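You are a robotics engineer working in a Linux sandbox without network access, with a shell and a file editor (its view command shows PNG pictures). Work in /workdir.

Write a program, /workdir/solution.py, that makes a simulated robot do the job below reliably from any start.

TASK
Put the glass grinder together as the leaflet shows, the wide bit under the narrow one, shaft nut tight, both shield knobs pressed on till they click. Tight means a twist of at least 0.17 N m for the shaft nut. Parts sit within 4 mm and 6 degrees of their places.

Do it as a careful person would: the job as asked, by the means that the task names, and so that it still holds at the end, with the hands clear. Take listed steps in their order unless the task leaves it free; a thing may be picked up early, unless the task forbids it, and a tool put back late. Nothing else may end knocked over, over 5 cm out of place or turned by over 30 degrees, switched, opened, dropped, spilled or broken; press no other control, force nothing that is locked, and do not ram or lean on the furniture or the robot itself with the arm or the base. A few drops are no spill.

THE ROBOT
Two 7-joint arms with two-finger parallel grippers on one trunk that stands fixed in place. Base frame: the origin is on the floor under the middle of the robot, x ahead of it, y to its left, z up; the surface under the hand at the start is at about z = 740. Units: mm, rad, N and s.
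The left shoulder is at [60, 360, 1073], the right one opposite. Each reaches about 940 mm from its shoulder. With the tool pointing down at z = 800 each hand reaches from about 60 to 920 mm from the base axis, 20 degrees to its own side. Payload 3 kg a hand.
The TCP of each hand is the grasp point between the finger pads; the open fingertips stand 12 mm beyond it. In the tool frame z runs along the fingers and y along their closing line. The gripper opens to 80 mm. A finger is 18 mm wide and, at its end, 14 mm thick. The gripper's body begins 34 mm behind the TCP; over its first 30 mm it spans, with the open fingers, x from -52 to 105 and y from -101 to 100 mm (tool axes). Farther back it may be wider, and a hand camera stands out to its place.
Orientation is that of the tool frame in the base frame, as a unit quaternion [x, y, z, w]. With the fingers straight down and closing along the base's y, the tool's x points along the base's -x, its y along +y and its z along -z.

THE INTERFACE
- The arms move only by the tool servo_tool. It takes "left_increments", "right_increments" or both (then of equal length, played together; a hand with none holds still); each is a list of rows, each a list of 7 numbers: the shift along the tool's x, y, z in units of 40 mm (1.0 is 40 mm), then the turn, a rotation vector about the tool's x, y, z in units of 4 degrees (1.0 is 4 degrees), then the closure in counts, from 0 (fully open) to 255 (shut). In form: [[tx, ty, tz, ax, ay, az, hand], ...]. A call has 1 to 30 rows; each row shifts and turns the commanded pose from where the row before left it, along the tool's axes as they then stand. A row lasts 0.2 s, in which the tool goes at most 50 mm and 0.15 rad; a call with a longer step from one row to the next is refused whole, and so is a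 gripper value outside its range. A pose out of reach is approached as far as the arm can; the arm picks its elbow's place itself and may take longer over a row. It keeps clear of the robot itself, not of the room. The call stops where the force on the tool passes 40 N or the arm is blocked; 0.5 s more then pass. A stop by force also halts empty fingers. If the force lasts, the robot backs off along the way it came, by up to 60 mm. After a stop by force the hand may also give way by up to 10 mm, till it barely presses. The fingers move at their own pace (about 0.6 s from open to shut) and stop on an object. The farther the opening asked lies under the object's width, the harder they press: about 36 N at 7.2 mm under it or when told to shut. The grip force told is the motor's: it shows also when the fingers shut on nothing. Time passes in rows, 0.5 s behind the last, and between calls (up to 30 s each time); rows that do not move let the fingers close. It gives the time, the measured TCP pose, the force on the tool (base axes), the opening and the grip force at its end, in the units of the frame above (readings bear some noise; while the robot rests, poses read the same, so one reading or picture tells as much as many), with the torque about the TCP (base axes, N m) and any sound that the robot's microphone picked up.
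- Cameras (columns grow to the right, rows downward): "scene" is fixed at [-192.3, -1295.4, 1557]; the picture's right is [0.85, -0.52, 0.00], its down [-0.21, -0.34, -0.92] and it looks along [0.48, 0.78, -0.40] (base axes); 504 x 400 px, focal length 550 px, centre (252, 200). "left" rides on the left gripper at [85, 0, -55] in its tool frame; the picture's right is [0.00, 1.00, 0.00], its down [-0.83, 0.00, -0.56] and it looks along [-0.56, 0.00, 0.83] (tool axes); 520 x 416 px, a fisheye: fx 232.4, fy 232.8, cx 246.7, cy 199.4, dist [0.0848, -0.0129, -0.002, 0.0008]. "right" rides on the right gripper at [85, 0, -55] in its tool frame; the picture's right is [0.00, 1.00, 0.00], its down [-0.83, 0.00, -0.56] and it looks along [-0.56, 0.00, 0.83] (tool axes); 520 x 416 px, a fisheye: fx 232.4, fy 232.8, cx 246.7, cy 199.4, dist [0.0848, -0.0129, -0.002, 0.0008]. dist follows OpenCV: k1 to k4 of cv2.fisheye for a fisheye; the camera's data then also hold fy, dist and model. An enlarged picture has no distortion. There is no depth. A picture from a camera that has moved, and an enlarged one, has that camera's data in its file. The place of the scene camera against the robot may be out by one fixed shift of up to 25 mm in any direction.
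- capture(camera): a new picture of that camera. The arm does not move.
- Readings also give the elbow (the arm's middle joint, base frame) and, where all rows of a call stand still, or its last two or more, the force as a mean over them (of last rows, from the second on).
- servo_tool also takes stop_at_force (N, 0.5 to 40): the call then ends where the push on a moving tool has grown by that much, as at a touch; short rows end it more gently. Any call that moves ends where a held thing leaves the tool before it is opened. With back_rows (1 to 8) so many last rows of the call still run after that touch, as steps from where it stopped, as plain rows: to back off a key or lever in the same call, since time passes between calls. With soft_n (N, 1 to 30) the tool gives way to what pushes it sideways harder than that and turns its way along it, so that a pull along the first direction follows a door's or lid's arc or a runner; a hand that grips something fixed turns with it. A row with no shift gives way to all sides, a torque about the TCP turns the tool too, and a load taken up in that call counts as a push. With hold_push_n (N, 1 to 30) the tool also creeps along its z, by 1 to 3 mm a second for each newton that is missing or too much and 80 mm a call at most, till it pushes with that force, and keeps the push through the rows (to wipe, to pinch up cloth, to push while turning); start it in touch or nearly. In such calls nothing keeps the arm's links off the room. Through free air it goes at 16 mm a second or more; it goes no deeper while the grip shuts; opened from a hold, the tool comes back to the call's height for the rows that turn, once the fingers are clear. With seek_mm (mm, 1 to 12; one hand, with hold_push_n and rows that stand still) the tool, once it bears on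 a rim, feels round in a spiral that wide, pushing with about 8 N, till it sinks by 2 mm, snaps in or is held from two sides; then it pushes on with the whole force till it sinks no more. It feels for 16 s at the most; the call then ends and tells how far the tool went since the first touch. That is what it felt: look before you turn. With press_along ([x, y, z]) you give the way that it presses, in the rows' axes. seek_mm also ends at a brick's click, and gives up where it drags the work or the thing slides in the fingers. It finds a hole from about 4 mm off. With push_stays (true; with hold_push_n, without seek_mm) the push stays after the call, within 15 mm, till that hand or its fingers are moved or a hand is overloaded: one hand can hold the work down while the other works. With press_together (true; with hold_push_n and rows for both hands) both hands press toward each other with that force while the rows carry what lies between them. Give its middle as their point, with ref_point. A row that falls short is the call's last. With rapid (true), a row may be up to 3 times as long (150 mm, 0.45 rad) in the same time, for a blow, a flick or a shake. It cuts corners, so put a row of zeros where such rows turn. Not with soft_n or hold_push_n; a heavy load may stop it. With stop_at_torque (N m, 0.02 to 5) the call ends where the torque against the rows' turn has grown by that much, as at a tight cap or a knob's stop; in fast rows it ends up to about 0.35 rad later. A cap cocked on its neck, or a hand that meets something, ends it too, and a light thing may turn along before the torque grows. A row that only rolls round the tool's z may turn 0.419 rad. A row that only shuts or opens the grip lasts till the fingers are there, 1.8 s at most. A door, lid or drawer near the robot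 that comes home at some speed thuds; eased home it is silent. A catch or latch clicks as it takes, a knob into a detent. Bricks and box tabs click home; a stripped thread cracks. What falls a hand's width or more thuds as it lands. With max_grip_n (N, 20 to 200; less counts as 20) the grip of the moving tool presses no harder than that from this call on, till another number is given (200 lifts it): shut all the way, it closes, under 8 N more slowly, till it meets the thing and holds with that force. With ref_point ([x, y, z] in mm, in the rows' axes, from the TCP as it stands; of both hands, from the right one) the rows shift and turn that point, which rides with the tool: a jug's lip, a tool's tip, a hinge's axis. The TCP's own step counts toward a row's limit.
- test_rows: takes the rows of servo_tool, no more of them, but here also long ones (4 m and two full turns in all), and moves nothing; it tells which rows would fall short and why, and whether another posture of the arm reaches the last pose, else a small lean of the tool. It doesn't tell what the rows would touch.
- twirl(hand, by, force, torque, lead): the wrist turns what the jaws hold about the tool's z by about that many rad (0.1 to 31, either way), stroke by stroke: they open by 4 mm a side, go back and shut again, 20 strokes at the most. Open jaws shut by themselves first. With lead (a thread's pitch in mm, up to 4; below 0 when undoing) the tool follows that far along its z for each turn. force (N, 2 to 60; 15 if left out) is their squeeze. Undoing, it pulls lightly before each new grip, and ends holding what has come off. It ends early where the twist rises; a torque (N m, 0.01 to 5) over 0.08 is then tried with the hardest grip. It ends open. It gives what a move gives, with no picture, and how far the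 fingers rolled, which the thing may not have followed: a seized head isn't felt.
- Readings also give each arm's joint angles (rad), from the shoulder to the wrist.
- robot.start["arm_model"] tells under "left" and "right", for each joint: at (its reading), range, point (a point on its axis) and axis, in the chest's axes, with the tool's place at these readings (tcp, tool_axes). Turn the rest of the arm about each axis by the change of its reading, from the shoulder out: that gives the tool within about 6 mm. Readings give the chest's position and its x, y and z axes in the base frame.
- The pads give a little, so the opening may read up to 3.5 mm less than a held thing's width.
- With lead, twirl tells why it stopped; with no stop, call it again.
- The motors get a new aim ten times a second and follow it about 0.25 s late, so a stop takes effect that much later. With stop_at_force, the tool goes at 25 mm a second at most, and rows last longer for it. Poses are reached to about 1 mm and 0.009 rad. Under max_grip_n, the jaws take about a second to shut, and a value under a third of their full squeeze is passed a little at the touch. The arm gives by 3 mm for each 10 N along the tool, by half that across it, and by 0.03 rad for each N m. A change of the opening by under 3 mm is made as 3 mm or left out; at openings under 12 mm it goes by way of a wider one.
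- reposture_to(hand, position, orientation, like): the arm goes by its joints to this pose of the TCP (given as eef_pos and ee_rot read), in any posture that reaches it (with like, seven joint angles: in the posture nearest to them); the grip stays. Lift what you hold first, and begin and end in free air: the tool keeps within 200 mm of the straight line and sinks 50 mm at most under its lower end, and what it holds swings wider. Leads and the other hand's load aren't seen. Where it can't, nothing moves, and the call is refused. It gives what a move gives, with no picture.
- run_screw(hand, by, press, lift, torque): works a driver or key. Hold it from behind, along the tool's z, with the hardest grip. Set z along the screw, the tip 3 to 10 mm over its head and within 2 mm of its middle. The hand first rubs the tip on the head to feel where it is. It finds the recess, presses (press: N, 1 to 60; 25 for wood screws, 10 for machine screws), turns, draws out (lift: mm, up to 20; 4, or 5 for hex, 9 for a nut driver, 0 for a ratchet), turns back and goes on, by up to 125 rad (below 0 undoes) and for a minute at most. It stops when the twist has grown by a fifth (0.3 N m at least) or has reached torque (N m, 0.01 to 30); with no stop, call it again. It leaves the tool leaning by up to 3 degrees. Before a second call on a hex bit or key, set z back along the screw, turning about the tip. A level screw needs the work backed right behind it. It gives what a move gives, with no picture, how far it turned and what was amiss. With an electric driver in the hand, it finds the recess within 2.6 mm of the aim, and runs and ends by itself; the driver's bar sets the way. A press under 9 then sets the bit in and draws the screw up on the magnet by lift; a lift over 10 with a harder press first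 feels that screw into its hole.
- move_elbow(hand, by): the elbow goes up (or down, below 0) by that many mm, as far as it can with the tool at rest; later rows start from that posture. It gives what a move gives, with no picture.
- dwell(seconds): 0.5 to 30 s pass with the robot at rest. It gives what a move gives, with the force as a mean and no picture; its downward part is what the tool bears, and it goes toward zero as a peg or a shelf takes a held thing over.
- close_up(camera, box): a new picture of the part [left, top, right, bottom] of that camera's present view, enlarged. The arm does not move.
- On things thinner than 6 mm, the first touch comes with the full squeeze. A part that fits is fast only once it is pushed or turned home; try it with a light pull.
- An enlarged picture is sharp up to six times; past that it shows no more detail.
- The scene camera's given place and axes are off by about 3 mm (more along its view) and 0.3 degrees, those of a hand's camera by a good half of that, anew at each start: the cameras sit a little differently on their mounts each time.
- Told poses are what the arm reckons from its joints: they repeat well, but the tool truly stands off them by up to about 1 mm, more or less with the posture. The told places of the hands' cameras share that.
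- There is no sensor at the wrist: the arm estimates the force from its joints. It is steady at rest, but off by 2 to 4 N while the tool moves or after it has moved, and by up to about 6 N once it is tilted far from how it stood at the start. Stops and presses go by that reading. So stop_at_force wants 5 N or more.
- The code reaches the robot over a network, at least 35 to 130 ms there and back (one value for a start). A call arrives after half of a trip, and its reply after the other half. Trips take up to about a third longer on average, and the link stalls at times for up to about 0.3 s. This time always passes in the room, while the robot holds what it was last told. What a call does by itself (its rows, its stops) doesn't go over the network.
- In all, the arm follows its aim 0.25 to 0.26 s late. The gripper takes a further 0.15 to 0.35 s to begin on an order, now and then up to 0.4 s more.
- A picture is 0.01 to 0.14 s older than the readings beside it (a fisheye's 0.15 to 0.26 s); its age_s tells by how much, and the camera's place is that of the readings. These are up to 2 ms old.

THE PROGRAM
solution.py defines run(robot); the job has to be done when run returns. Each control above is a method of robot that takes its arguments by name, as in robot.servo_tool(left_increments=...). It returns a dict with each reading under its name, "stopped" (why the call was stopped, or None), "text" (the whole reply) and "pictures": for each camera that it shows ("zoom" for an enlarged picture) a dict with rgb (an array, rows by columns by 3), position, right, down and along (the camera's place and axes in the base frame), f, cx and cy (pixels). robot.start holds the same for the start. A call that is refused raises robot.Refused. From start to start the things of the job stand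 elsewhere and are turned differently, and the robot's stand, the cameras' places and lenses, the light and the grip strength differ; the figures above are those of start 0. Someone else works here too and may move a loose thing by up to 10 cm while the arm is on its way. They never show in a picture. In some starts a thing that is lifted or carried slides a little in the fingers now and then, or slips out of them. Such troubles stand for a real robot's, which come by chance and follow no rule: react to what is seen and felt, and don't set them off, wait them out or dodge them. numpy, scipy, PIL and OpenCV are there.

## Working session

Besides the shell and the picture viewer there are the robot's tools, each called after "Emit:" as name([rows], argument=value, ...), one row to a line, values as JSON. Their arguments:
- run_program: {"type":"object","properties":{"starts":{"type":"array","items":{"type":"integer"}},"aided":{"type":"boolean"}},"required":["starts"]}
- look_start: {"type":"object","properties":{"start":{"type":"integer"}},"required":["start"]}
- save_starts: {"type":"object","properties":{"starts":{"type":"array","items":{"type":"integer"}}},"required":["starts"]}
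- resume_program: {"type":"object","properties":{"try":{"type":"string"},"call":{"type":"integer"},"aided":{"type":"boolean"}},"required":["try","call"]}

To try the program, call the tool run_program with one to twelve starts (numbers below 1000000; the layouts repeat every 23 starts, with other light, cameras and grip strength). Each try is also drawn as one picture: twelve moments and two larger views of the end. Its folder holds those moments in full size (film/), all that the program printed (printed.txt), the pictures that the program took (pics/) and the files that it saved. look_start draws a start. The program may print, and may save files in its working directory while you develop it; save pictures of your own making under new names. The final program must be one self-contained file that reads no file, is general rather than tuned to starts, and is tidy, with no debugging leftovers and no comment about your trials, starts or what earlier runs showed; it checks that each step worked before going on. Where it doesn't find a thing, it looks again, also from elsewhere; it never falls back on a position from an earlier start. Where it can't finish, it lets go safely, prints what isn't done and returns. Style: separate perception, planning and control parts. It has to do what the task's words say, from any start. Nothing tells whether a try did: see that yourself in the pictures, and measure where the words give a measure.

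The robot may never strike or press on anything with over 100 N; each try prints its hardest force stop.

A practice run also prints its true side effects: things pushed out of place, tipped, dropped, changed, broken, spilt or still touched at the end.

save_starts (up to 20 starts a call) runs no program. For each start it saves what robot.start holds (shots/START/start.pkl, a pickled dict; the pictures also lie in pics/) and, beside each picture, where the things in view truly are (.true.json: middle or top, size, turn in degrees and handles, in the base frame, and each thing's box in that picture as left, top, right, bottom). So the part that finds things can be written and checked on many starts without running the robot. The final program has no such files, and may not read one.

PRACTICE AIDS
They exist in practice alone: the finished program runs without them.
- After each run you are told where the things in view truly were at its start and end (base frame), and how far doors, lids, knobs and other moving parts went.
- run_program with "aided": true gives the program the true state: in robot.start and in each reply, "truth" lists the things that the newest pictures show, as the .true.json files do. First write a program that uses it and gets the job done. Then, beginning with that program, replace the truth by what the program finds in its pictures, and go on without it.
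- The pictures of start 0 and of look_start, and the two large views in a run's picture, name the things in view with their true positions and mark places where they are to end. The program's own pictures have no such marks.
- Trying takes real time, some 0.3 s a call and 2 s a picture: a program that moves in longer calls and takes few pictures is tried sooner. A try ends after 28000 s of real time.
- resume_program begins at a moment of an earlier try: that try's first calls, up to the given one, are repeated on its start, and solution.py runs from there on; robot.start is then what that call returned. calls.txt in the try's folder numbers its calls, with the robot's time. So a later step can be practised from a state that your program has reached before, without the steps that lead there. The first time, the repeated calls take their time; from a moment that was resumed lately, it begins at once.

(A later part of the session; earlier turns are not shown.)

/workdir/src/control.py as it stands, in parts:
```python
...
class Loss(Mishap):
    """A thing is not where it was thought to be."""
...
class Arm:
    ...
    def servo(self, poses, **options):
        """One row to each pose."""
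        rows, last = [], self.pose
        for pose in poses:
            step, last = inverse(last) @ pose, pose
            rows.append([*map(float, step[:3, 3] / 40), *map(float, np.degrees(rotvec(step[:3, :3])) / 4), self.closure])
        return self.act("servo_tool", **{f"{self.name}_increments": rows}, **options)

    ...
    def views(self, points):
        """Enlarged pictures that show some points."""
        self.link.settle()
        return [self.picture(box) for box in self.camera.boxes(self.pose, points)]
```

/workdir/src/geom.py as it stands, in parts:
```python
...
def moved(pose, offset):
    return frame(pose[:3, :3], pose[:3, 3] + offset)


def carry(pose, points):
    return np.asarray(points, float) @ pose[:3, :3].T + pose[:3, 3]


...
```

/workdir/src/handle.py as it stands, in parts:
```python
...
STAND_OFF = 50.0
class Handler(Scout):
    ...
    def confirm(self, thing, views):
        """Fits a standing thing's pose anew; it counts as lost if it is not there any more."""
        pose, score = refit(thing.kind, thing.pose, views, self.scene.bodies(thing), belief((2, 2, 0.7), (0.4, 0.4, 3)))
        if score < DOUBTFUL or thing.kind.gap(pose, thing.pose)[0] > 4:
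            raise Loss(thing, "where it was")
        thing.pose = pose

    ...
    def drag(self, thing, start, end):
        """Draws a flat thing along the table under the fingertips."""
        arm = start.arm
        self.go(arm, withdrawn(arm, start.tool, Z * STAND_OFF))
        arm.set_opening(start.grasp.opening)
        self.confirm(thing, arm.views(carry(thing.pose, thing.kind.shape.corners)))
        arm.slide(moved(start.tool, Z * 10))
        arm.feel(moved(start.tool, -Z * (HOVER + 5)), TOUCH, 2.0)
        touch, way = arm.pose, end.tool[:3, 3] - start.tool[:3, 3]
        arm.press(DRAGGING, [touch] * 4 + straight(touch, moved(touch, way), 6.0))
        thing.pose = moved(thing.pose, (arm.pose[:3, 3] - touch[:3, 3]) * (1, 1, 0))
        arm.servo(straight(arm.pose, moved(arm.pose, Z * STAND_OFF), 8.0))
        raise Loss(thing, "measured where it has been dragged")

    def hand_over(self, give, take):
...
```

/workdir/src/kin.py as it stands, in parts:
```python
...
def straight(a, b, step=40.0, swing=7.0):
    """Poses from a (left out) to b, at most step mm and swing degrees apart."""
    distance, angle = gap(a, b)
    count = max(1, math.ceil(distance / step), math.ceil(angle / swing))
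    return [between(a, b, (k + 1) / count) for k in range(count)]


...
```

View /workdir/start0/pics/000_scene.png

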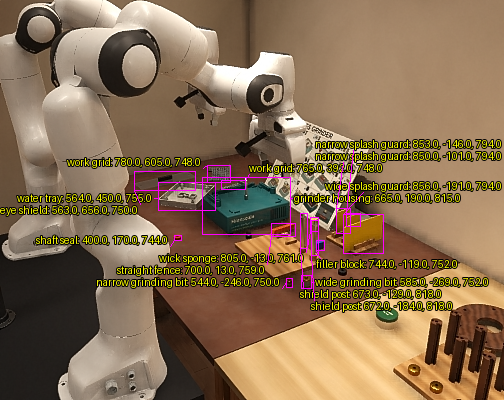

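```bash
cd /workdir; cat dev/t22.py dev/t23.py dev/sim.py dev/e5.py dev/log.py dev/res.sh dev/mk.sh; ls runs | tail -30; ls runs/032_start2 | head -20
```

```text
from sim import *
from job import *
def tl(tool): 
    l,y=lean_and_yaw(tool);return '%s yaw %.0f lean %.0f'%(tool[:3,3].round(),y,np.degrees(length(l)))
def desc(r): return r and ('%.1f'%r.cost,r.pick.arm.name,tl(r.pick.tool),'rest' if r.rest else 'handover' if r.take else 'drag '+tl(r.drag.tool) if r.drag else 'direct')
def plan_all(run,name,verbose=False):
    w,d=world(run,name,Job)
    for s,t in d.get('placed',[]): w.placed[w.steps[s]]=w.scene.things[t]
    out=[]
    for step in w.steps:
        if step in w.placed: continue
        t=time.time();tags=[]
        if not w.loose(step.kind): out.append(step.name+':MISSING');continue
        for k in range(4):
            rs=[(w.route_for(step,th),th) for th in w.loose(step.kind)];ok=[x for x in rs if x[0]]
            if not ok: tags.append('NONE');th=rs[0][1];break
            r,th=min(ok,key=lambda x:x[0].cost)
            if verbose: print(step.name,desc(r))
            tags.append(r.pick.arm.name[0]+('r' if r.rest else 'h' if r.take else 'd' if r.drag else '')+'%.0f'%r.cost)
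            if r.rest: th.pose=r.rest.part
            elif r.drag: th.pose=r.drag.part
            else: break
        if step.short: tags.append('regrip' if plan_regrip(w.arms,step,w.seat_of(step),Space(w.obstacles(th))) else 'NOREGRIP')
        th.pose=w.seat_of(step);w.placed[step]=th
        out.append('%s:%s%s'%(step.name.split()[-1],'>'.join(tags),'(%.0fs)'%(time.time()-t) if time.time()-t>6 else ''))
    print(run,' '.join(out),flush=True)
if __name__=='__main__':
    for run in sys.argv[1:]: plan_all(run,'scene.pkl')
from t22 import *
def why(run,name,k,which=0):
    w,d=world(run,name,Job);step=w.steps[k]
    for s in w.steps[:k]:
        th=w.loose(s.kind)[0];th.pose=w.seat_of(s);w.placed[s]=th
    th=w.loose(step.kind)[which];sp=Space(w.obstacles(th));print(th.centre,heading(th.pose[:3,0]),'high',w.scene.high)
    print([(t.kind.name,round(clearance(*th.body,*t.body,80.))) for t in w.scene.things if t is not th and clearance(*th.body,*t.body,80.)<80])
    for arm in w.arms:
        st=Station(arm,sp,th.pose@th.kind.symmetries,grasps_of(th.kind))
        ks=np.flatnonzero(np.isfinite(st.bounds));ok=[k for k in ks if st.best(k)]
        print(arm.name,len(ks),len(ok),[tl(st.best(k).tool) for k in ok[:3]],'dist',length((th.centre-arm.kinematics.shoulder)[:2]))
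why(sys.argv[1],'scene.pkl',int(sys.argv[2]))
# offline worlds from dumped states
from d2 import *
import time
class FakeRobot:
    class Refused(Exception): pass
    def __init__(s,run,readings=None):
        st=pickle.load(open(f'/workdir/runs/{run}/start.pkl','rb'));st['pictures']=pickle.load(open('/workdir/shots/0/start.pkl','rb'))['pictures']
        if readings: st.update(readings)
        s.start=st
def walls(scene,high):
    far,left=scene.high=np.array(high)
    for xs, ys, zs in (((far, far + 200), (-1500, left + 200), (0, 2500)), ((-500, far), (left, left + 200), (0, 2500)),((240, far), (-1500, left), (TABLE - 200, TABLE))):
        scene.fixtures.append((Shape(400).box(xs, ys, zs, weight=0), SAME))
def world(run,name,cls=None):
    d=pickle.load(open(f'/workdir/runs/{run}/{name}','rb'))
    w=(cls or Scout)(FakeRobot(run,d.get('readings')))
    for k,T in d['things']: w.scene.add(KN[k],T)
    walls(w.scene,d['high'])
    for t in w.scene.of_kind(LEAFLET): w.scene.fixtures.append(leaflet_stand(t))
    for a,m in zip(w.arms,d['mounts']): a.camera.mount=m
    for a,l in zip(w.arms,d.get('loads',[None,None])):
        if l: a.load,a.hold=w.scene.things[l[0]],l[1]
    return w,d
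RESUME=None
def run(robot):
    try:
        if RESUME: w=resumed(robot,*RESUME)
        else:
            w=Job(robot);w.survey()
        for step in w.steps:
            if not w.do(step):
                log('FAILED',step.name);dump_job(w,'failed%02d_%d.pkl'%(w.steps.index(step),DEV['calls']))
                if any(a.load for a in w.arms): break
        for a in w.arms: w.park(a)
        print('not done:',[s.name for s in w.steps if not w.is_done(s)])
    except Exception: log(traceback.format_exc());print('EXC',traceback.format_exc()[-300:])
    log('END cpu %.0f real %.0f mem %d'%(time.process_time(),time.time()-DEV['t0'],resource.getrusage(0).ru_maxrss/1000))
import pickle,time,traceback,sys
np.set_printoptions(precision=2,suppress=True,linewidth=200)
TK={'grinder housing':HOUSING,'shaft seal':SEAL,'wide grinding bit':WIDE_BIT,'narrow grinding bit':NARROW_BIT,'wick sponge':SPONGE,'filler block':FILLER,'straight fence':FENCE,'wide splash guard':WIDE_GUARD,'narrow splash guard':NARROW_GUARD,'work grid':GRID,'eye shield':SHIELD,'water tray':TRAY,'shield post':POST}
DEV={'n':0,'calls':0,'t0':time.time(),'log':open('log.txt','w'),'truth':[],'clock':0,'w':None}
def log(*a):
    print('[%d c%d t%.0f]'%(DEV['n'],DEV['calls'],DEV['clock']),*a,file=DEV['log']);DEV['log'].flush()
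def truth_err(kind,pose):
    c=carry(pose,kind.shape.centre)
    ts=[t for t in DEV['truth'] if TK.get(t['name']) is kind]
    if not ts: return ''
    t=min(ts,key=lambda t:length(c-t['centre']))
    return 'err %s tr(yaw %s tilt %s)'%((c-t['centre']).round(1),t.get('yaw'),t.get('tilt'))
def desc(kind,pose):
    return '%s %s yaw %.1f tilt %.1f %s'%(kind.name,carry(pose,kind.shape.centre).round(1),heading(pose[:3,0]),angle_between(pose[:3,2],Z),truth_err(kind,pose))
_call=Link.call
def call(self,name,**k):
    DEV['calls']+=1
    r=_call(self,name,**k)
    DEV['clock']=self.readings.get('clock',0)
    if r.get('truth') and name=='close_up': DEV['truth']=r['truth'] if isinstance(r['truth'],list) else r['truth']['things']
    if name not in ('close_up','dwell') and (name!='reposture_to' or r.get('stopped')):
        opts={a:b for a,b in k.items() if 'increments' not in a}
        h=k.get('hand') or ('left' if 'left_increments' in k else 'right')
        extra=[l for l in r['text'].split('\n') if not l.startswith(('left_','right_','chest','clock','left joints','right joints'))]
        if set(opts)-{'stop_at_force'} or r.get('stopped') or extra:
            log('  ',name,h,opts,self.readings[h+'_eef_pos'],'F',self.readings[h+'_ft_force'],'w',self.readings[h+'_grip_width'],self.readings[h+'_finger_force'],'|'.join(extra)[:420])
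    return r
Link.call=call
_pic=Arm.picture
def picture(self,box):
    v=_pic(self,box);v.n=DEV['n']
    p=self.link.readings['pictures']['zoom']
    w=DEV['w']
    pickle.dump(dict(pic={k:(cv2.imencode('.png',x)[1] if k=='rgb' else x) for k,x in p.items()},pos=self.reading('eef_pos'),opening=self.opening,hand=self.name,mount=self.camera.mount,gain=self.camera.gain,truth=DEV['truth'],
        things=[(t.kind.name,t.pose) for t in w.scene.things],hold=[(a.name,a.load.kind.name,a.hold) for a in w.arms if a.load],call=DEV['calls']),open('v%03d.pkl'%DEV['n'],'wb'))
    DEV['n']+=1
    return v
Arm.picture=picture
def wrap(cls,name,after):
    f=getattr(cls,name) if not isinstance(cls,dict) else cls[name]
    def g(*a,**k):
        t=time.process_time();r=f(*a,**k);after(r,time.process_time()-t,*a);return r
    if isinstance(cls,dict): cls[name]=g
    else: setattr(cls,name,g)
_init=Scout.__init__
def init(self,robot):
    _init(self,robot);DEV['w']=self
    pickle.dump(dict({k:v for k,v in robot.start.items() if k!='pictures'},cams={h:{k:v for k,v in robot.start['pictures'][h].items() if k!='rgb'} for h in ('left','right')}),open('start.pkl','wb'))
Scout.__init__=init
def dump_scene(w,name):
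    pickle.dump(dict(things=[(t.kind.name,t.pose) for t in w.scene.things],high=w.scene.high,mounts=[a.camera.mount for a in w.arms],gains=[a.camera.gain for a in w.arms]),open(name,'wb'))
wrap(Scout,'examine',lambda r,dt,*a:log('examine',desc(r[0].kind,r[0].pose),'score %.2f'%r[1],'%.1fs'%dt))
wrap(Scout,'find',lambda r,dt,s,k,*a:r or log('NOT FOUND',k.name))
import resource
wrap(Scout,'survey',lambda r,dt,w:(dump_scene(w,'scene.pkl'),log('survey done cpu %.0f real %.0f'%(dt,time.time()-DEV['t0']))))
wrap(Arm,'calibrate',lambda r,dt,a:log('calib',a.camera.mount[:3,3]-NOMINAL_MOUNT[:3,3]))
wrap(Scout,'measure_housing',lambda r,dt,w,m:log('housing',desc(HOUSING,m[0].pose)))
wrap(Scout,'measure_loads',lambda r,dt,w,m,v:[log('load',desc(t.kind,t.pose)) for t in m[1:]])

def dump_state(w,name,**k):
    pickle.dump(dict(things=[(t.kind.name,t.pose) for t in w.scene.things],high=w.scene.high,mounts=[a.camera.mount for a in w.arms],
      readings={a:b for a,b in w.link.readings.items() if a not in ('pictures','truth')},loads=[(w.scene.things.index(a.load),a.hold) if a.load else None for a in w.arms],**k),open(name,'wb'))
def _fp(r,dt,arm,target,space):
    if r is None:
        n='nopath%d.pkl'%DEV['calls'];dump_state(DEV['w'],n,arm=arm.name,target=target);log('NO PATH',n,arm.name,target[:3,3],'%.1fs'%dt)
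    elif dt>3: log('slow path %.1f'%dt)
wrap(globals(),'find_path',_fp)
_mi=Mishap.__init__
def mi(self,*a): Exception.__init__(self,*a);log('MISHAP',*a)
Mishap.__init__=mi

def dump_job(w,name):
    dump_state(w,name,gains=[a.camera.gain for a in w.arms],closures=[a.closure for a in w.arms],secured=[w.steps.index(s) for s in w.secured],
       placed=[(w.steps.index(s),w.scene.things.index(t)) for s,t in w.placed.items()],calls=DEV['calls'],n=DEV['n'])
def resumed(robot,folder,name):
    d=pickle.load(open(folder+'/'+name,'rb'))
    st=pickle.load(open(folder+'/start.pkl','rb'));st.update(d['readings'])
    st.update({k:v for k,v in robot.start.items() if k!='pictures'})
    class R:
        start=st
        def __getattr__(s,n): return getattr(robot,n)
    st['pictures']={h:dict(p,rgb=np.zeros((416,520,3))) for h,p in st['cams'].items()}
    w=Job(R());KN={k.name:k for k in globals().values() if isinstance(k,Kind)}
    for k,T in d['things']: w.scene.add(KN[k],T)
    w.secured={w.steps[s] for s in d.get('secured',[s for s,t in d['placed']])}
    w.scene.high=d['high'];stand_walls(w.scene)
    for t in w.scene.of_kind(LEAFLET): w.scene.fixtures.append(leaflet_stand(t))
    for a,m,g,c in zip(w.arms,d['mounts'],d['gains'],d['closures']): a.camera.mount,a.camera.gain,a.closure=m,g,c
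    for s,t in d['placed']: w.placed[w.steps[s]]=w.scene.things[t]
    for s,t in w.placed.items():
        if 'secured' not in d: t.pose=w.housing.pose@s.seat
    DEV['calls']=d['calls'];DEV['n']=d['n']
    return w
def rel(w,pose):
    T=inverse(w.housing.pose)@pose
    return 'inH %s'%(T[:3,3].round(1),)
def tl(tool): 
    l,y=lean_and_yaw(tool);return '%s yaw %.0f lean %.0f'%(tool[:3,3].round(),y,np.degrees(length(l)))
def before(cls,name,fn):
    f=getattr(cls,name)
    def g(*a,**k): fn(*a);return f(*a,**k)
    setattr(cls,name,g)
def _do(w,step):
    if w.is_done(step): return
    n='state%02d_%d.pkl'%(w.steps.index(step),DEV['calls']);dump_job(w,n);log('=====',step.name,n,'cpu %.0f real %.0f'%(time.process_time(),time.time()-DEV['t0']))
before(Job,'do',_do)
wrap(globals(),'plan_route',lambda r,dt,arms,th,*a:log('route',th.kind.name,th.centre.round(),r and ('%.1f'%r.cost,r.pick.arm.name,tl(r.pick.tool),'rest '+tl(r.rest.tool) if r.rest else 'handover' if r.take else 'drag '+tl(r.drag.tool) if r.drag else 'direct '+tl(r.place.tool)),'%.1fs'%dt))
wrap(globals(),'plan_regrip',lambda r,dt,*a:log('regrip',r and (r.arm.name,tl(r.tool)),'%.1fs'%dt))
wrap(globals(),'find_seated',lambda r,dt,step,seat,views,*a:log('   SEATED',np.round(DEV['w'].offset(step,r[0]),1),'s %.2f'%r[1],true_offset(DEV['w'],step),[v.n for v in views]))
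def true_offset(w,step):
    hs=[t for t in DEV['truth'] if t['name']=='grinder housing'];ts=[t for t in DEV['truth'] if TK.get(t['name']) is step.kind]
    if not hs or not ts: return ''
    H=flat_pose(*hs[0]['centre'],heading(w.housing.pose[:3,0]))@shift(*-HOUSING.shape.centre);c=carry(H@step.seat,step.kind.shape.centre)
    t=min(ts,key=lambda t:length(c-t['centre']));return 'TRUE off %s tilt %s'%((t['centre']-c).round(),t['tilt'])
def dv(a,b,c): return (deviation(a,b,c)*[1,1,1,57.3,57.3,57.3]).round(1)
wrap(globals(),'refit',lambda r,dt,k,p,views,*a:log('   refit',desc(k,r[0]),'d',dv(r[0],p,k.shape.centre),'s %.2f'%r[1],[v.n for v in views]) if sys._getframe(2).f_code.co_name not in ('find_held','find_seated','measure_loads') else None)
wrap(globals(),'find_held',lambda r,dt,k,wd,hold,views,*a:log('   held',k.name,'d(tool)',dv(inverse(views[0].tool)@r[0],hold,k.shape.centre),truth_err(k,r[0]),'s %.2f'%r[1],[v.n for v in views],'%.1fs'%dt))
wrap(Job,'refit_assembly',lambda r,dt,w,views,start,*a:log('   assembly d',dv(w.housing.pose,start,HOUSING.shape.centre),truth_err(HOUSING,w.housing.pose),'s %.2f'%r,[v.n for v in views],'%.1fs'%dt))
wrap(Handler,'lower',lambda r,dt,*a:log('   lowered, left %.1f'%r))
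before(Arm,'check_grip',lambda a:log('   grip',a.opening,a.reading('finger_force')))
#!/bin/sh
# usage: res.sh run stateprefix  -> builds solution.py that resumes there, prints call number
cd /workdir/dev
f=$(basename $(ls ../runs/$1/state$2_*.pkl | head -1))
sed "s|^RESUME=None|RESUME=('/workdir/runs/$1','$f')|" ${3:-e5.py} > /tmp/e_res.py
./mk.sh log.py /tmp/e_res.py; echo $f
#!/bin/sh
# usage: mk.sh extra dev files
cd /workdir/dev
M=""
for m in geom parts vision survey kin space plan control scout handle job; do [ -f ../src/$m.py ] && M="$M ../src/$m.py"; done
python3 build.py $M "$@" && python3 -c "import ast;ast.parse(open('/workdir/solution.py').read())" && wc -l /workdir/solution.py
021_start0
022_start0
023_start0
024_start0
025_start0
026_start0
027_start0
028_start0
029_start0
030_start12
030_start16
030_start4
031_start1
031_start12
031_start16
031_start2
031_start3
031_start4
032_start0
032_start1
032_start10
032_start11
032_start2
032_start3
032_start5
032_start6
032_start7
032_start8
032_start9
033_start10
calls.txt
film
film.png
log.txt
pics
printed.txt
scene.pkl
solution.py
start.pkl
state00_257.pkl
v000.pkl
v001.pkl
v002.pkl
v003.pkl
v004.pkl
v005.pkl
v006.pkl
v007.pkl
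v008.pkl
v009.pkl
```

```bash
cd /workdir; python3 - <<'E'
import re
p='src/handle.py';s=open(p).read()
s=s.replace('''        arm.servo(straight(arm.pose, moved(arm.pose, Z * STAND_OFF), 8.0))
        raise Loss(thing, "measured where it has been dragged")
''','''        arm.servo(straight(arm.pose, moved(arm.pose, Z * STAND_OFF), 8.0))
        self.confirm(thing, arm.views(carry(thing.pose, thing.kind.shape.corners)))
''')
open(p,'w').write(s)
E
cd dev; ./mk.sh log.py e5.py; cat sub.py lg.sh last.sh
```

```text
2622 /workdir/solution.py
def sub(f,a,b,c=1):
    f='/workdir/'+f
    s=open(f).read(); assert a in s,(f,a); open(f,'w').write(s.replace(a,b,c))
def cut(f,a,b,new):
    "replace from the start of a up to the start of b (b=None: end)"
    f='/workdir/'+f
    s=open(f).read(); i=s.index(a); j=len(s) if b is None else s.index(b,i+1); open(f,'w').write(s[:i]+new+s[j:])
#!/bin/sh
# lg.sh run from-pattern [to-pattern]
sed -n "/${2:-survey done}/,${3:+/$3/}${3:-\$}p" /workdir/runs/$1/log.txt 2>/dev/null >/tmp/lg.txt || true
if [ -n "$3" ]; then sed -n "/$2/,/$3/p" /workdir/runs/$1/log.txt > /tmp/lg.txt; fi
grep -v '   grip' /tmp/lg.txt | sed "s/'press_along': \[[^]]*\]//; s/servo_tool//; s/tr(yaw [^)]*)//; s/; the commanded pose.*//; s/the force on the tool changed by as much as was asked/force/; s/stopped in row \([0-9]*\) ([a-z]* hand)/stop \1/; s/the [a-z]* tool went since the first touch/went/; s/it sank and bears again, or is held from two sides/sank/; s/{'stop_at_force': \([0-9.]*\)}/f\1/; s/'hold_push_n'/push/; s/ 0\.[01]s$//; s/   */ /g; s/\[ /[/g" | cut -c1-${W:-250}
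#!/bin/sh
# last.sh [size cols]: log of the newest run, montage of its pictures
cd /workdir/dev; R=$(ls ../runs | tail -1); echo $R; cut -c1-${W:-330} ../runs/$R/log.txt
[ -n "$1" ] && ./sh.sh $R ${2:-4} $1 $(ls ../runs/$R/v*.pkl | sed 's/.*v0*\([0-9][0-9]*\).pkl/\1/' | sed -n '1p;$p')
true
```

Emit:
run_program(starts=[0,4,7], aided=true)

```text
start 0: the program ran to its end; ended at 8778 s after 5190 calls; force stops 0; side effects: none; picture: runs/034_start0/film.png
truly, at the start (base frame, mm): grinder housing middle [665.0, 190.0, 815.0], turned -1.0 degrees; water tray middle [564.0, 450.0, 755.0], turned 41.0 degrees; work grid middle [765.0, 392.0, 748.0], turned 8.0 degrees; work grid middle [780.0, 605.0, 748.0], turned -29.0 degrees; shaft seal middle [400.0, 170.0, 744.0], turned -33.0 degrees; wide grinding bit middle [585.0, -269.0, 752.0], turned 155.0 degrees; narrow grinding bit middle [544.0, -246.0, 750.0], turned 91.0 degrees; wick sponge middle [805.0, -13.0, 761.0], turned -162.0 degrees; filler block middle [744.0, -119.0, 752.0], turned 79.0 degrees; straight fence middle [700.0, 13.0, 759.0], turned -161.0 degrees; wide splash guard middle [856.0, -191.0, 794.0], turned 3.0 degrees; narrow splash guard middle [850.0, -101.0, 794.0], turned 3.0 degrees; shield post middle [673.0, -129.0, 818.0], turned -91.0 degrees; narrow splash guard middle [853.0, -146.0, 794.0], turned 3.0 degrees; shield post middle [672.0, -184.0, 818.0], turned -91.0 degrees; eye shield middle [563.0, 656.0, 750.0], turned -177.0 degrees
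truly, at the end (base frame, mm): grinder housing middle [664.0, 190.0, 815.0], turned -1.0 degrees; water tray middle [663.0, 186.0, 825.0], turned -1.0 degrees; work grid middle [709.0, 184.0, 842.0], turned -2.0 degrees; work grid middle [617.0, 186.0, 842.0], turned 179.0 degrees; shaft seal middle [663.0, 185.0, 830.0], turned -24.0 degrees; wide grinding bit middle [664.0, 185.0, 846.0], turned 81.0 degrees; narrow grinding bit middle [664.0, 185.0, 868.0], turned 117.0 degrees; wick sponge middle [664.0, 208.0, 835.0], turned -1.0 degrees; filler block middle [663.0, 163.0, 826.0], turned -1.0 degrees; straight fence middle [662.0, 134.0, 843.0], turned 179.0 degrees; wide splash guard middle [666.0, 273.0, 852.0], turned -1.0 degrees; narrow splash guard middle [771.0, 232.0, 852.0], turned 89.0 degrees; shield post middle [673.0, -131.0, 818.0], turned -91.0 degrees; narrow splash guard middle [565.0, 237.0, 852.0], turned 89.0 degrees; shield post middle [672.0, -186.0, 818.0], turned -91.0 degrees; eye shield middle [653.0, 35.0, 750.0], turned 170.0 degrees
shaft seal: the shaft seal is not where it was
shaft seal: the shaft seal is nowhere to be seen
shaft seal: the shaft seal is nowhere to be seen
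shaft seal: the shaft seal is nowhere to be seen
shaft seal: the shaft seal is nowhere to be seen
narrow guard: the narrow guard is not where it was
narrow guard: the narrow guard is not where it was
narrow guard: the narrow guard is not in its seat
narrow guard: the narrow guard is nowhere to be seen
shield post: the shield post is not where it was
shield post: the shield post is not where it was
shield post: the shield post is nowhere to be seen
shield post: the shield post is nowhere to be seen
shield post: the shield post is nowhere to be seen
shield post: the shield post is nowhere to be seen
shield post: the shield post is nowhere to be seen
shield post: the shield post is nowhere to be seen
shield post: the shield post is nowhere to be seen
shield post: the shield post is nowhere to be seen
shield post: the shield post is nowhere to be seen
shield post: the shield post is nowhere to be seen
shield post: the shield post is nowhere to be seen
shield post: the shield post is nowhere to be seen
eye shield: the eye shield is not in its seat
eye shield: the eye shield is not in its seat
eye shield: the eye shield is not in the fingers
eye shield: the eye shield is not in the fingers
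shield knob: the right arm did not get through: out of reach
shield knob: the shield knob is not where it was
shield knob: the shield knob is not where it was
shield knob: no hand can bring the shield knob to its seat
shield knob: no hand can bring the shield knob to its seat
shield knob: no hand can bring the shield knob to its seat
shield knob: no hand can bring the shield knob to its seat
shield knob: no hand can bring the shield knob to its seat
shield knob: no hand can bring the shield knob to its seat
shield knob: no hand can bring the shield knob to its seat
shield knob: no hand can bring the shield knob to its seat
shield knob: no hand can bring the shield knob to its seat
shield knob: no hand can bring the shield knob to its seat
not done: ['shaft seal', 'shield post', 'shield post', 'eye shield', 'shield knob', 'shield knob']

start 4: the program ran to its end; ended at 5483 s after 3224 calls; force stops 3, the hardest at 44 N; side effects: none; picture: runs/034_start4/film.png
truly, at the start (base frame, mm): grinder housing middle [703.0, 196.0, 815.0], turned -94.0 degrees; water tray middle [537.0, 439.0, 755.0], turned 95.0 degrees; work grid middle [714.0, 426.0, 748.0], turned 15.0 degrees; work grid middle [887.0, 536.0, 748.0], turned 22.0 degrees; shaft seal middle [465.0, 71.0, 744.0], turned -35.0 degrees; wide grinding bit middle [765.0, -15.0, 752.0], turned -8.0 degrees; narrow grinding bit middle [665.0, -87.0, 764.0], turned -158.0 degrees; wick sponge middle [527.0, 115.0, 761.0], turned -41.0 degrees; filler block middle [471.0, -175.0, 752.0], turned 131.0 degrees; straight fence middle [682.0, -254.0, 752.0], turned 3.0 degrees; wide splash guard middle [841.0, -214.0, 794.0], turned 4.0 degrees; narrow splash guard middle [835.0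, -124.0, 794.0], turned 4.0 degrees; shield post middle [686.0, -128.0, 818.0], turned -89.0 degrees; narrow splash guard middle [838.0, -169.0, 794.0], turned 4.0 degrees; shield post middle [687.0, -183.0, 818.0], turned -89.0 degrees; eye shield middle [558.0, 656.0, 750.0], turned -28.0 degrees
truly, at the end (base frame, mm): grinder housing middle [703.0, 196.0, 815.0], turned -94.0 degrees; water tray middle [699.0, 195.0, 825.0], turned 86.0 degrees; work grid middle [702.0, 240.0, 842.0], turned 86.0 degrees; work grid middle [696.0, 150.0, 842.0], turned -94.0 degrees; shaft seal middle [699.0, 196.0, 830.0], turned -10.0 degrees; wide grinding bit middle [799.0, 44.0, 752.0], turned -8.0 degrees; narrow grinding bit middle [698.0, 196.0, 844.0], turned -125.0 degrees; wick sponge middle [722.0, 194.0, 835.0], turned 86.0 degrees; filler block middle [677.0, 196.0, 826.0], turned -94.0 degrees; straight fence middle [648.0, 199.0, 843.0], turned 87.0 degrees; wide splash guard middle [786.0, 189.0, 852.0], turned 86.0 degrees; narrow splash guard middle [740.0, 85.0, 852.0], turned -4.0 degrees; shield post middle [686.0, -128.0, 818.0], turned -89.0 degrees; narrow splash guard middle [761.0, 291.0, 852.0], turned -4.0 degrees; shield post middle [687.0, -183.0, 818.0], turned -89.0 degrees; eye shield middle [568.0, 207.0, 750.0], turned -94.0 degrees
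it: no hand can bring the narrow bit to its seat
narrow bit: no hand can bring the narrow bit to its seat
narrow bit: no hand can bring the narrow bit to its seat
narrow bit: no hand can bring the narrow bit to its seat
shaft nut: the shaft nut is not in the fingers
shield post: the shield post is not where it was
shield post: the shield post is not where it was
shield post: the shield post is nowhere to be seen
shield post: no hand can bring the shield post to its seat
shield post: no hand can bring the shield post to its seat
shield post: no hand can bring the shield post to its seat
shield post: no hand can bring the shield post to its seat
shield post: no hand can bring the shield post to its seat
shield post: no hand can bring the shield post to its seat
shield post: no hand can bring the shield post to its seat
shield post: no hand can bring the shield post to its seat
shield post: no hand can bring the shield post to its seat
shield post: no hand can bring the shield post to its seat
eye shield: the left arm finds no way
eye shield: the eye shield is not in its seat
eye shield: the eye shield is not in its seat
eye shield: the eye shield is not in its seat
shield knob: the left arm did not get through: out of reach
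shield knob: the shield knob is not where it was
shield knob: the left arm did not get through: out of reach
shield knob: the left arm did not get through: stopped in row 4 (left hand): the force on the tool passed its limit at 41 N (the readings are from after the stop); the commanded pose is now the measured one
shield knob: the left arm did not get through: stopped in row 4 (left hand): the force on the tool passed its limit at 44 N (the readings are from after the stop); the commanded pose is now the measured one
shield knob: the left arm did not get through: stopped in row 4 (left hand): the force on the tool passed its limit at 42 N (the readings are from after the stop); the commanded pose is now the measured one
shield knob: the left arm did not get through: out of reach
shield knob: the shield knob is nowhere to be seen
shield knob: the shield knob is nowhere to be seen
shield knob: the shield knob is nowhere to be seen
shield knob: the shield knob is nowhere to be seen
shield knob: the shield knob is nowhere to be seen
shield knob: the shield knob is nowhere to be seen
shield knob: the shield knob is nowhere to be seen
not done: ['wide bit', 'narrow bit', 'shield post', 'shield post', 'eye shield', 'shield knob', 'shield knob']

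start 7: the program ran to its end; ended at 5897 s after 3584 calls; force stops 4, the hardest at 62 N; side effects: grinder knob is still touched; picture: runs/034_start7/film.png
truly, at the start (base frame, mm): grinder housing middle [697.0, 212.0, 815.0], turned -179.0 degrees; water tray middle [591.0, 430.0, 755.0], turned -98.0 degrees; work grid middle [769.0, 409.0, 748.0], turned -8.0 degrees; work grid middle [929.0, 467.0, 748.0], turned 96.0 degrees; shaft seal middle [507.0, -109.0, 758.0], turned 1.0 degrees; wide grinding bit middle [477.0, -180.0, 752.0], turned 90.0 degrees; narrow grinding bit middle [811.0, -25.0, 750.0], turned 150.0 degrees; wick sponge middle [476.0, -54.0, 748.0], turned 91.0 degrees; filler block middle [532.0, 207.0, 752.0], turned 167.0 degrees; straight fence middle [519.0, 63.0, 752.0], turned -164.0 degrees; wide splash guard middle [792.0, -207.0, 794.0], turned 4.0 degrees; narrow splash guard middle [785.0, -117.0, 794.0], turned 4.0 degrees; shield post middle [653.0, -130.0, 818.0], turned -89.0 degrees; narrow splash guard middle [788.0, -162.0, 794.0], turned 4.0 degrees; shield post middle [654.0, -185.0, 818.0], turned -89.0 degrees; eye shield middle [703.0, 665.0, 750.0], turned -136.0 degrees
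truly, at the end (base frame, mm): grinder housing middle [697.0, 212.0, 815.0], turned -179.0 degrees; water tray middle [696.0, 217.0, 825.0], turned -179.0 degrees; work grid middle [741.0, 218.0, 842.0], turned 2.0 degrees; work grid middle [651.0, 215.0, 842.0], turned -179.0 degrees; shaft seal middle [697.0, 217.0, 830.0], turned 23.0 degrees; wide grinding bit middle [697.0, 217.0, 846.0], turned -111.0 degrees; narrow grinding bit middle [697.0, 217.0, 868.0], turned 165.0 degrees; wick sponge middle [697.0, 194.0, 835.0], turned -179.0 degrees; filler block middle [696.0, 240.0, 826.0], turned 2.0 degrees; straight fence middle [694.0, 268.0, 843.0], turned -178.0 degrees; wide splash guard middle [699.0, 125.0, 852.0], turned 1.0 degrees; narrow splash guard middle [801.0, 169.0, 852.0], turned -89.0 degrees; shield post middle [423.0, 65.0, 818.0], turned -144.0 degrees; narrow splash guard middle [790.0, 170.0, 852.0], turned -89.0 degrees; shield post middle [379.0, 41.0, 818.0], turned -138.0 degrees; eye shield middle [452.0, 219.0, 764.0], turned 173.0 degrees
hand can bring the narrow guard to its seat
narrow guard: no hand can bring the narrow guard to its seat
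narrow guard: no hand can bring the narrow guard to its seat
narrow guard: no hand can bring the narrow guard to its seat
narrow guard: no hand can bring the narrow guard to its seat
narrow guard: no hand can bring the narrow guard to its seat
narrow guard: no hand can bring the narrow guard to its seat
shield post: the shield post is not where it was
shield post: the shield post is not where it was
shield post: the shield post is nowhere to be seen
shield post: the shield post is nowhere to be seen
shield post: the shield post is nowhere to be seen
shield post: the shield post is nowhere to be seen
shield post: the shield post is nowhere to be seen
shield post: the shield post is nowhere to be seen
shield post: the shield post is nowhere to be seen
shield post: the shield post is nowhere to be seen
shield post: the shield post is nowhere to be seen
shield post: the shield post is nowhere to be seen
shield post: the shield post is nowhere to be seen
shield post: the shield post is nowhere to be seen
eye shield: the left arm finds no way
eye shield: the left arm finds no way
eye shield: the left arm finds no way
eye shield: the eye shield is not where it was
eye shield: the eye shield is nowhere to be seen
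eye shield: the eye shield is nowhere to be seen
shield knob: the left arm did not get through: out of reach
shield knob: the shield knob is not in its seat
shield knob: the left arm did not get through: out of reach
shield knob: the right arm did not get through: stopped in row 6 (right hand): the force on the tool passed its limit at 55 N (the readings are from after the stop); the commanded pose is now the measured one
shield knob: the right arm did not get through: stopped in row 3 (right hand): the force on the tool passed its limit at 56 N (the readings are from after the stop); the commanded pose is now the measured one
shield knob: the right arm did not get through: stopped in row 3 (right hand): the force on the tool passed its limit at 60 N (the readings are from after the stop); the commanded pose is now the measured one
shield knob: the right arm did not get through: stopped in row 3 (right hand): the force on the tool passed its limit at 62 N (the readings are from after the stop); the commanded pose is now the measured one
not done: ['narrow guard', 'narrow guard', 'shield post', 'shield post', 'eye shield', 'shield knob', 'shield knob']
```

```bash
cd /workdir/dev; grep -h '=====\|END\|FAILED' ../runs/034_start0/log.txt | cut -c1-120; W=210 ./lg.sh 034_start0 'state01' 'state02' | head -70
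```

```text
[68 c243 t391] ===== water tray state00_243.pkl cpu 17 real 194
[74 c285 t466] ===== shaft seal state01_285.pkl cpu 19 real 251
[261 c978 t1596] FAILED shaft seal
[261 c978 t1596] ===== filler block state02_978.pkl cpu 50 real 871
[274 c1075 t1771] ===== wick sponge state03_1075.pkl cpu 77 real 1008
[284 c1142 t1894] ===== wide bit state04_1142.pkl cpu 108 real 1117
[290 c1187 t1972] ===== narrow bit state05_1187.pkl cpu 112 real 1178
[296 c1224 t2028] ===== shaft nut state06_1224.pkl cpu 115 real 1231
[305 c1297 t2276] ===== work grid state07_1297.pkl cpu 117 real 1497
[311 c1341 t2341] ===== work grid state08_1341.pkl cpu 119 real 1540
[317 c1375 t2383] ===== fence state09_1375.pkl cpu 120 real 1571
[323 c1414 t2434] ===== wide guard state10_1414.pkl cpu 126 real 1611
[334 c1460 t2510] ===== narrow guard state11_1460.pkl cpu 128 real 1679
[412 c1776 t3007] ===== narrow guard state12_1776.pkl cpu 143 real 2046
[512 c2159 t3646] ===== shield post state13_2159.pkl cpu 156 real 2518
[779 c3131 t5258] FAILED shield post
[779 c3131 t5258] ===== shield post state14_3131.pkl cpu 207 real 3515
[1129 c4402 t7361] FAILED shield post
[1129 c4402 t7361] ===== eye shield state15_4402.pkl cpu 270 real 4938
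[1250 c4876 t8116] FAILED eye shield
[1250 c4876 t8116] ===== shield knob state16_4876.pkl cpu 297 real 5438
[1331 c5189 t8744] FAILED shield knob
[1331 c5189 t8744] ===== shield knob state17_5189.pkl cpu 388 real 6152
[1331 c5189 t8744] FAILED shield knob
[1331 c5190 t8778] END cpu 538 real 6318 mem 534
[74 c285 t466] ===== shaft seal state01_285.pkl cpu 19 real 251
[74 c285 t466] route shaft seal [401. 170. 744.] ('1.4', 'left', '[401. 170. 754.] yaw 164 lean 0', 'direct [668. 185. 864.] yaw 179 lean 0') 0.6s
[75 c290 t474] refit shaft seal [400.5 169.5 744.8] yaw -15.6 tilt 0.2 err [0.5 -0.5 0.8] d [-0.4 -0.2 0.4 0. 0.1 0. ] s 0.89 [74]
[76 c299 t486] held shaft seal d(tool) [0.8 0. -0.4 -0.1 -0.7 0. ] err [1. -0.8 0.9] s 0.74 [75]
[76 c299 t486] route shaft seal [401. 169. 792.] ('0.0', 'left', '[400. 169. 801.] yaw 164 lean 0', 'direct [667. 185. 864.] yaw 179 lean 0')
[77 c302 t490] assembly d [0.4 -0.1 -0.2 0.2 -0. -0.4] err [3.4 -0.6 -0.2] s 0.48 [76]
[78 c303 t490] held shaft seal d(tool) [0.4 0. -0.3 -0. 0.4 -0. ] err [1.5 -0.4 2.1] s 0.67 [77]
[79 c307 t495] held shaft seal d(tool) [0.2 -0. -0.1 -0. 0.1 -0. ] err [1.4 -0.4 1.6] s 0.75 [78]
[79 c307 t495] assembly d [0. 0.1 -0.1 -0.1 0. -0. ] err [3.5 -0.4 -0.3] s 0.44 [76, 78]
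[79 c311 t500] left f7.0 [666.4, 184.6, 904.4] F [-2.2, 0.7, 0.0] w 17.9 32.7 stop 2: force
[79 c311 t500] lowered, left 41.7
[79 c312 t508] left {push: 28, , 'seek_mm': 3} [665.1, 184.6, 856.1] F [-1.3, 1.4, 2.4] w 21.2 35.9 went: [-1.2, 0.1, -48.2]|stop 2: sank
[80 c316 t512] SEATED [0.9 20.1 0.9] s 0.74 TRUE off [0. -0. 17.] tilt 3 [79]
[80 c316 t512] regrip ('left', '[666. 183. 840.] yaw -136 lean 45') 7.5s
[81 c322 t529] refit shaft seal [664.8 184.3 848.3] yaw -1.4 tilt 0.0 err [0.8 -0.7 2.3] d [-2.5 -0.3 -0.5 -0.1 0.1 -0.3] s 0.68 [80]
[81 c333 t542] left f7.0 [663.4, 183.5, 860.3] F [-2.0, 0.6, 1.9] w 21.1 36.4 stop 2: force
[81 c333 t542] lowered, left 20.0
[81 c334 t550] left {push: 28, , 'seek_mm': 3} [662.8, 183.6, 844.2] F [-3.3, 0.8, 2.6] w 21.1 36.0 went: [-0.6, 0.0, -15.9]|stop 2: sank
[81 c335 t557] left {push: 28, , 'seek_mm': 3} [662.3, 183.6, 844.0] F [-0.8, 0.3, 1.9] w 21.1 36.3 went: [-0.5, 0.0, -0.2]|stop 2: sank
[82 c339 t562] SEATED [1. 26. 0.6] s 0.33 TRUE off [0. -0. 1.] tilt 0 [81]
[82 c339 t562] regrip ('left', '[666. 183. 840.] yaw -136 lean 45') 7.4s
[83 c343 t572] refit shaft seal [666.8 184.8 854.7] yaw -1.4 tilt 0.0 err [2.8 -0.2 24.7] d [-0.6 0.2 -0. -0. 0. -0.3] s 0.26 [82]
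[83 c343 t572] MISHAP the shaft seal is not where it was
[89 c367 t616] NOT FOUND shaft seal
[110 c439 t724] examine shaft seal [664.3 184.7 830.6] yaw -49.6 tilt 0.9 err [0.3 -0.3 0.6] score 0.00 0.9s
[112 c446 t737] examine shaft seal [745.9 30. 752. ] yaw 21.5 tilt 90.3 err [81.9 -155. -78. ] score 0.12 0.4s
[112 c446 t737] NOT FOUND shaft seal
[118 c466 t765] NO PATH nopath466.pkl right [750. -100. 1085.]
[118 c466 t765] MISHAP the right arm finds no way
[127 c497 t818] NO PATH nopath497.pkl left [750. 130. 1085.]
[127 c497 t818] MISHAP the left arm finds no way
[130 c510 t844] examine shaft seal [717.2 274.7 821.6] yaw 0.3 tilt 90.0 err [53.2 89.7 -8.4] score 0.13 0.2s
[132 c518 t862] examine shaft seal [841.6 -401.2 750. ] yaw 169.7 tilt 90.0 err [177.6 -586.2 -80. ] score 0.06 0.2s
[134 c526 t878] examine shaft seal [956.5 321.3 751.8] yaw 170.5 tilt 90.0 err [292.5 136.3 -78.2] score 0.06 0.2s
[134 c526 t878] NOT FOUND shaft seal
[134 c526 t878] MISHAP the shaft seal is nowhere to be seen
[155 c599 t983] examine shaft seal [664.5 184.4 830.5] yaw -56.3 tilt 0.5 err [0.5 -0.6 0.5] score 0.00 0.9s
[155 c599 t983] NOT FOUND shaft seal
[161 c619 t1010] NO PATH nopath619.pkl right [750. -100. 1085.]
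[161 c619 t1010] MISHAP the right arm finds no way
[170 c650 t1063] NO PATH nopath650.pkl left [750. 130. 1085.]
[170 c650 t1063] MISHAP the left arm finds no way
[173 c663 t1090] examine shaft seal [718.7 274.8 822. ] yaw 0.0 tilt 89.9 err [54.7 89.8 -8. ] score 0.13 0.2s
[175 c671 t1107] examine shaft seal [838.4 -401.9 750.3] yaw 179.8 tilt 90.1 err [174.4 -586.9 -79.7] score 0.05 0.2s
[177 c678 t1119] examine shaft seal [947.3 320.4 751.8] yaw 143.4 tilt 90.0 err [283.3 135.4 -78.2] score 0.05 0.2s
[177 c678 t1119] NOT FOUND shaft seal
[177 c678 t1119] MISHAP the shaft seal is nowhere to be seen
[195 c742 t1209] NOT FOUND shaft seal
[201 c761 t1238] NO PATH nopath761.pkl right [750. -100. 1085.]
[201 c761 t1238] MISHAP the right arm finds no way
[210 c792 t1291] NO PATH nopath792.pkl left [750. 130. 1085.]
[210 c792 t1291] MISHAP the left arm finds no way
[213 c805 t1318] examine shaft seal [717.9 275.2 821.6] yaw -1.7 tilt 89.7 err [53.9 90.2 -8.4] score 0.12 0.2s
[215 c813 t1336] examine shaft seal [828.8 -401.7 750.3] yaw -179.5 tilt 90.2 err [164.8 -586.7 -79.7] score 0.06 0.2s
[217 c821 t1351] examine shaft seal [951.2 317.7 751.7] yaw 120.8 tilt 90.0 err [287.2 132.7 -78.3] score 0.05 0.2s
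[217 c821 t1351] NOT FOUND shaft seal
[217 c821 t1351] MISHAP the shaft seal is nowhere to be seen
[237 c891 t1457] examine shaft seal [757.3 -409.8 748.7] yaw -0.2 tilt 89.9 err [93.3 -594.8 -81.3] score 0.06 0.2s
[237 c891 t1457] NOT FOUND shaft seal
[243 c911 t1481] NO PATH nopath911.pkl right [750. -100. 1085.]
[243 c911 t1481] MISHAP the right arm finds no way
[252 c943 t1535] NO PATH nopath943.pkl left [750. 130. 1085.]
[252 c943 t1535] MISHAP the left arm finds no way
[255 c954 t1555] examine shaft seal [730.7 279.8 751.8] yaw -3.9 tilt 89.9 err [66.7 94.8 -78.2] score 0.00 0.2s
[257 c962 t1569] examine shaft seal [844.3 -401.2 749.8] yaw 172.4 tilt 90.0 err [180.3 -586.2 -80.2] score 0.06 0.2s
[259 c969 t1579] examine shaft seal [766.8 -404.5 752.7] yaw 0.7 tilt 90.0 err [102.8 -589.5 -77.3] score 0.04 0.2s
[261 c977 t1594] examine shaft seal [962.5 315.3 751.7] yaw 165.6 tilt 90.0 err [298.5 130.3 -78.3] score 0.05 0.2s
[261 c977 t1594] NOT FOUND shaft seal
[261 c977 t1594] MISHAP the shaft seal is nowhere to be seen
[261 c978 t1596] FAILED shaft seal
```

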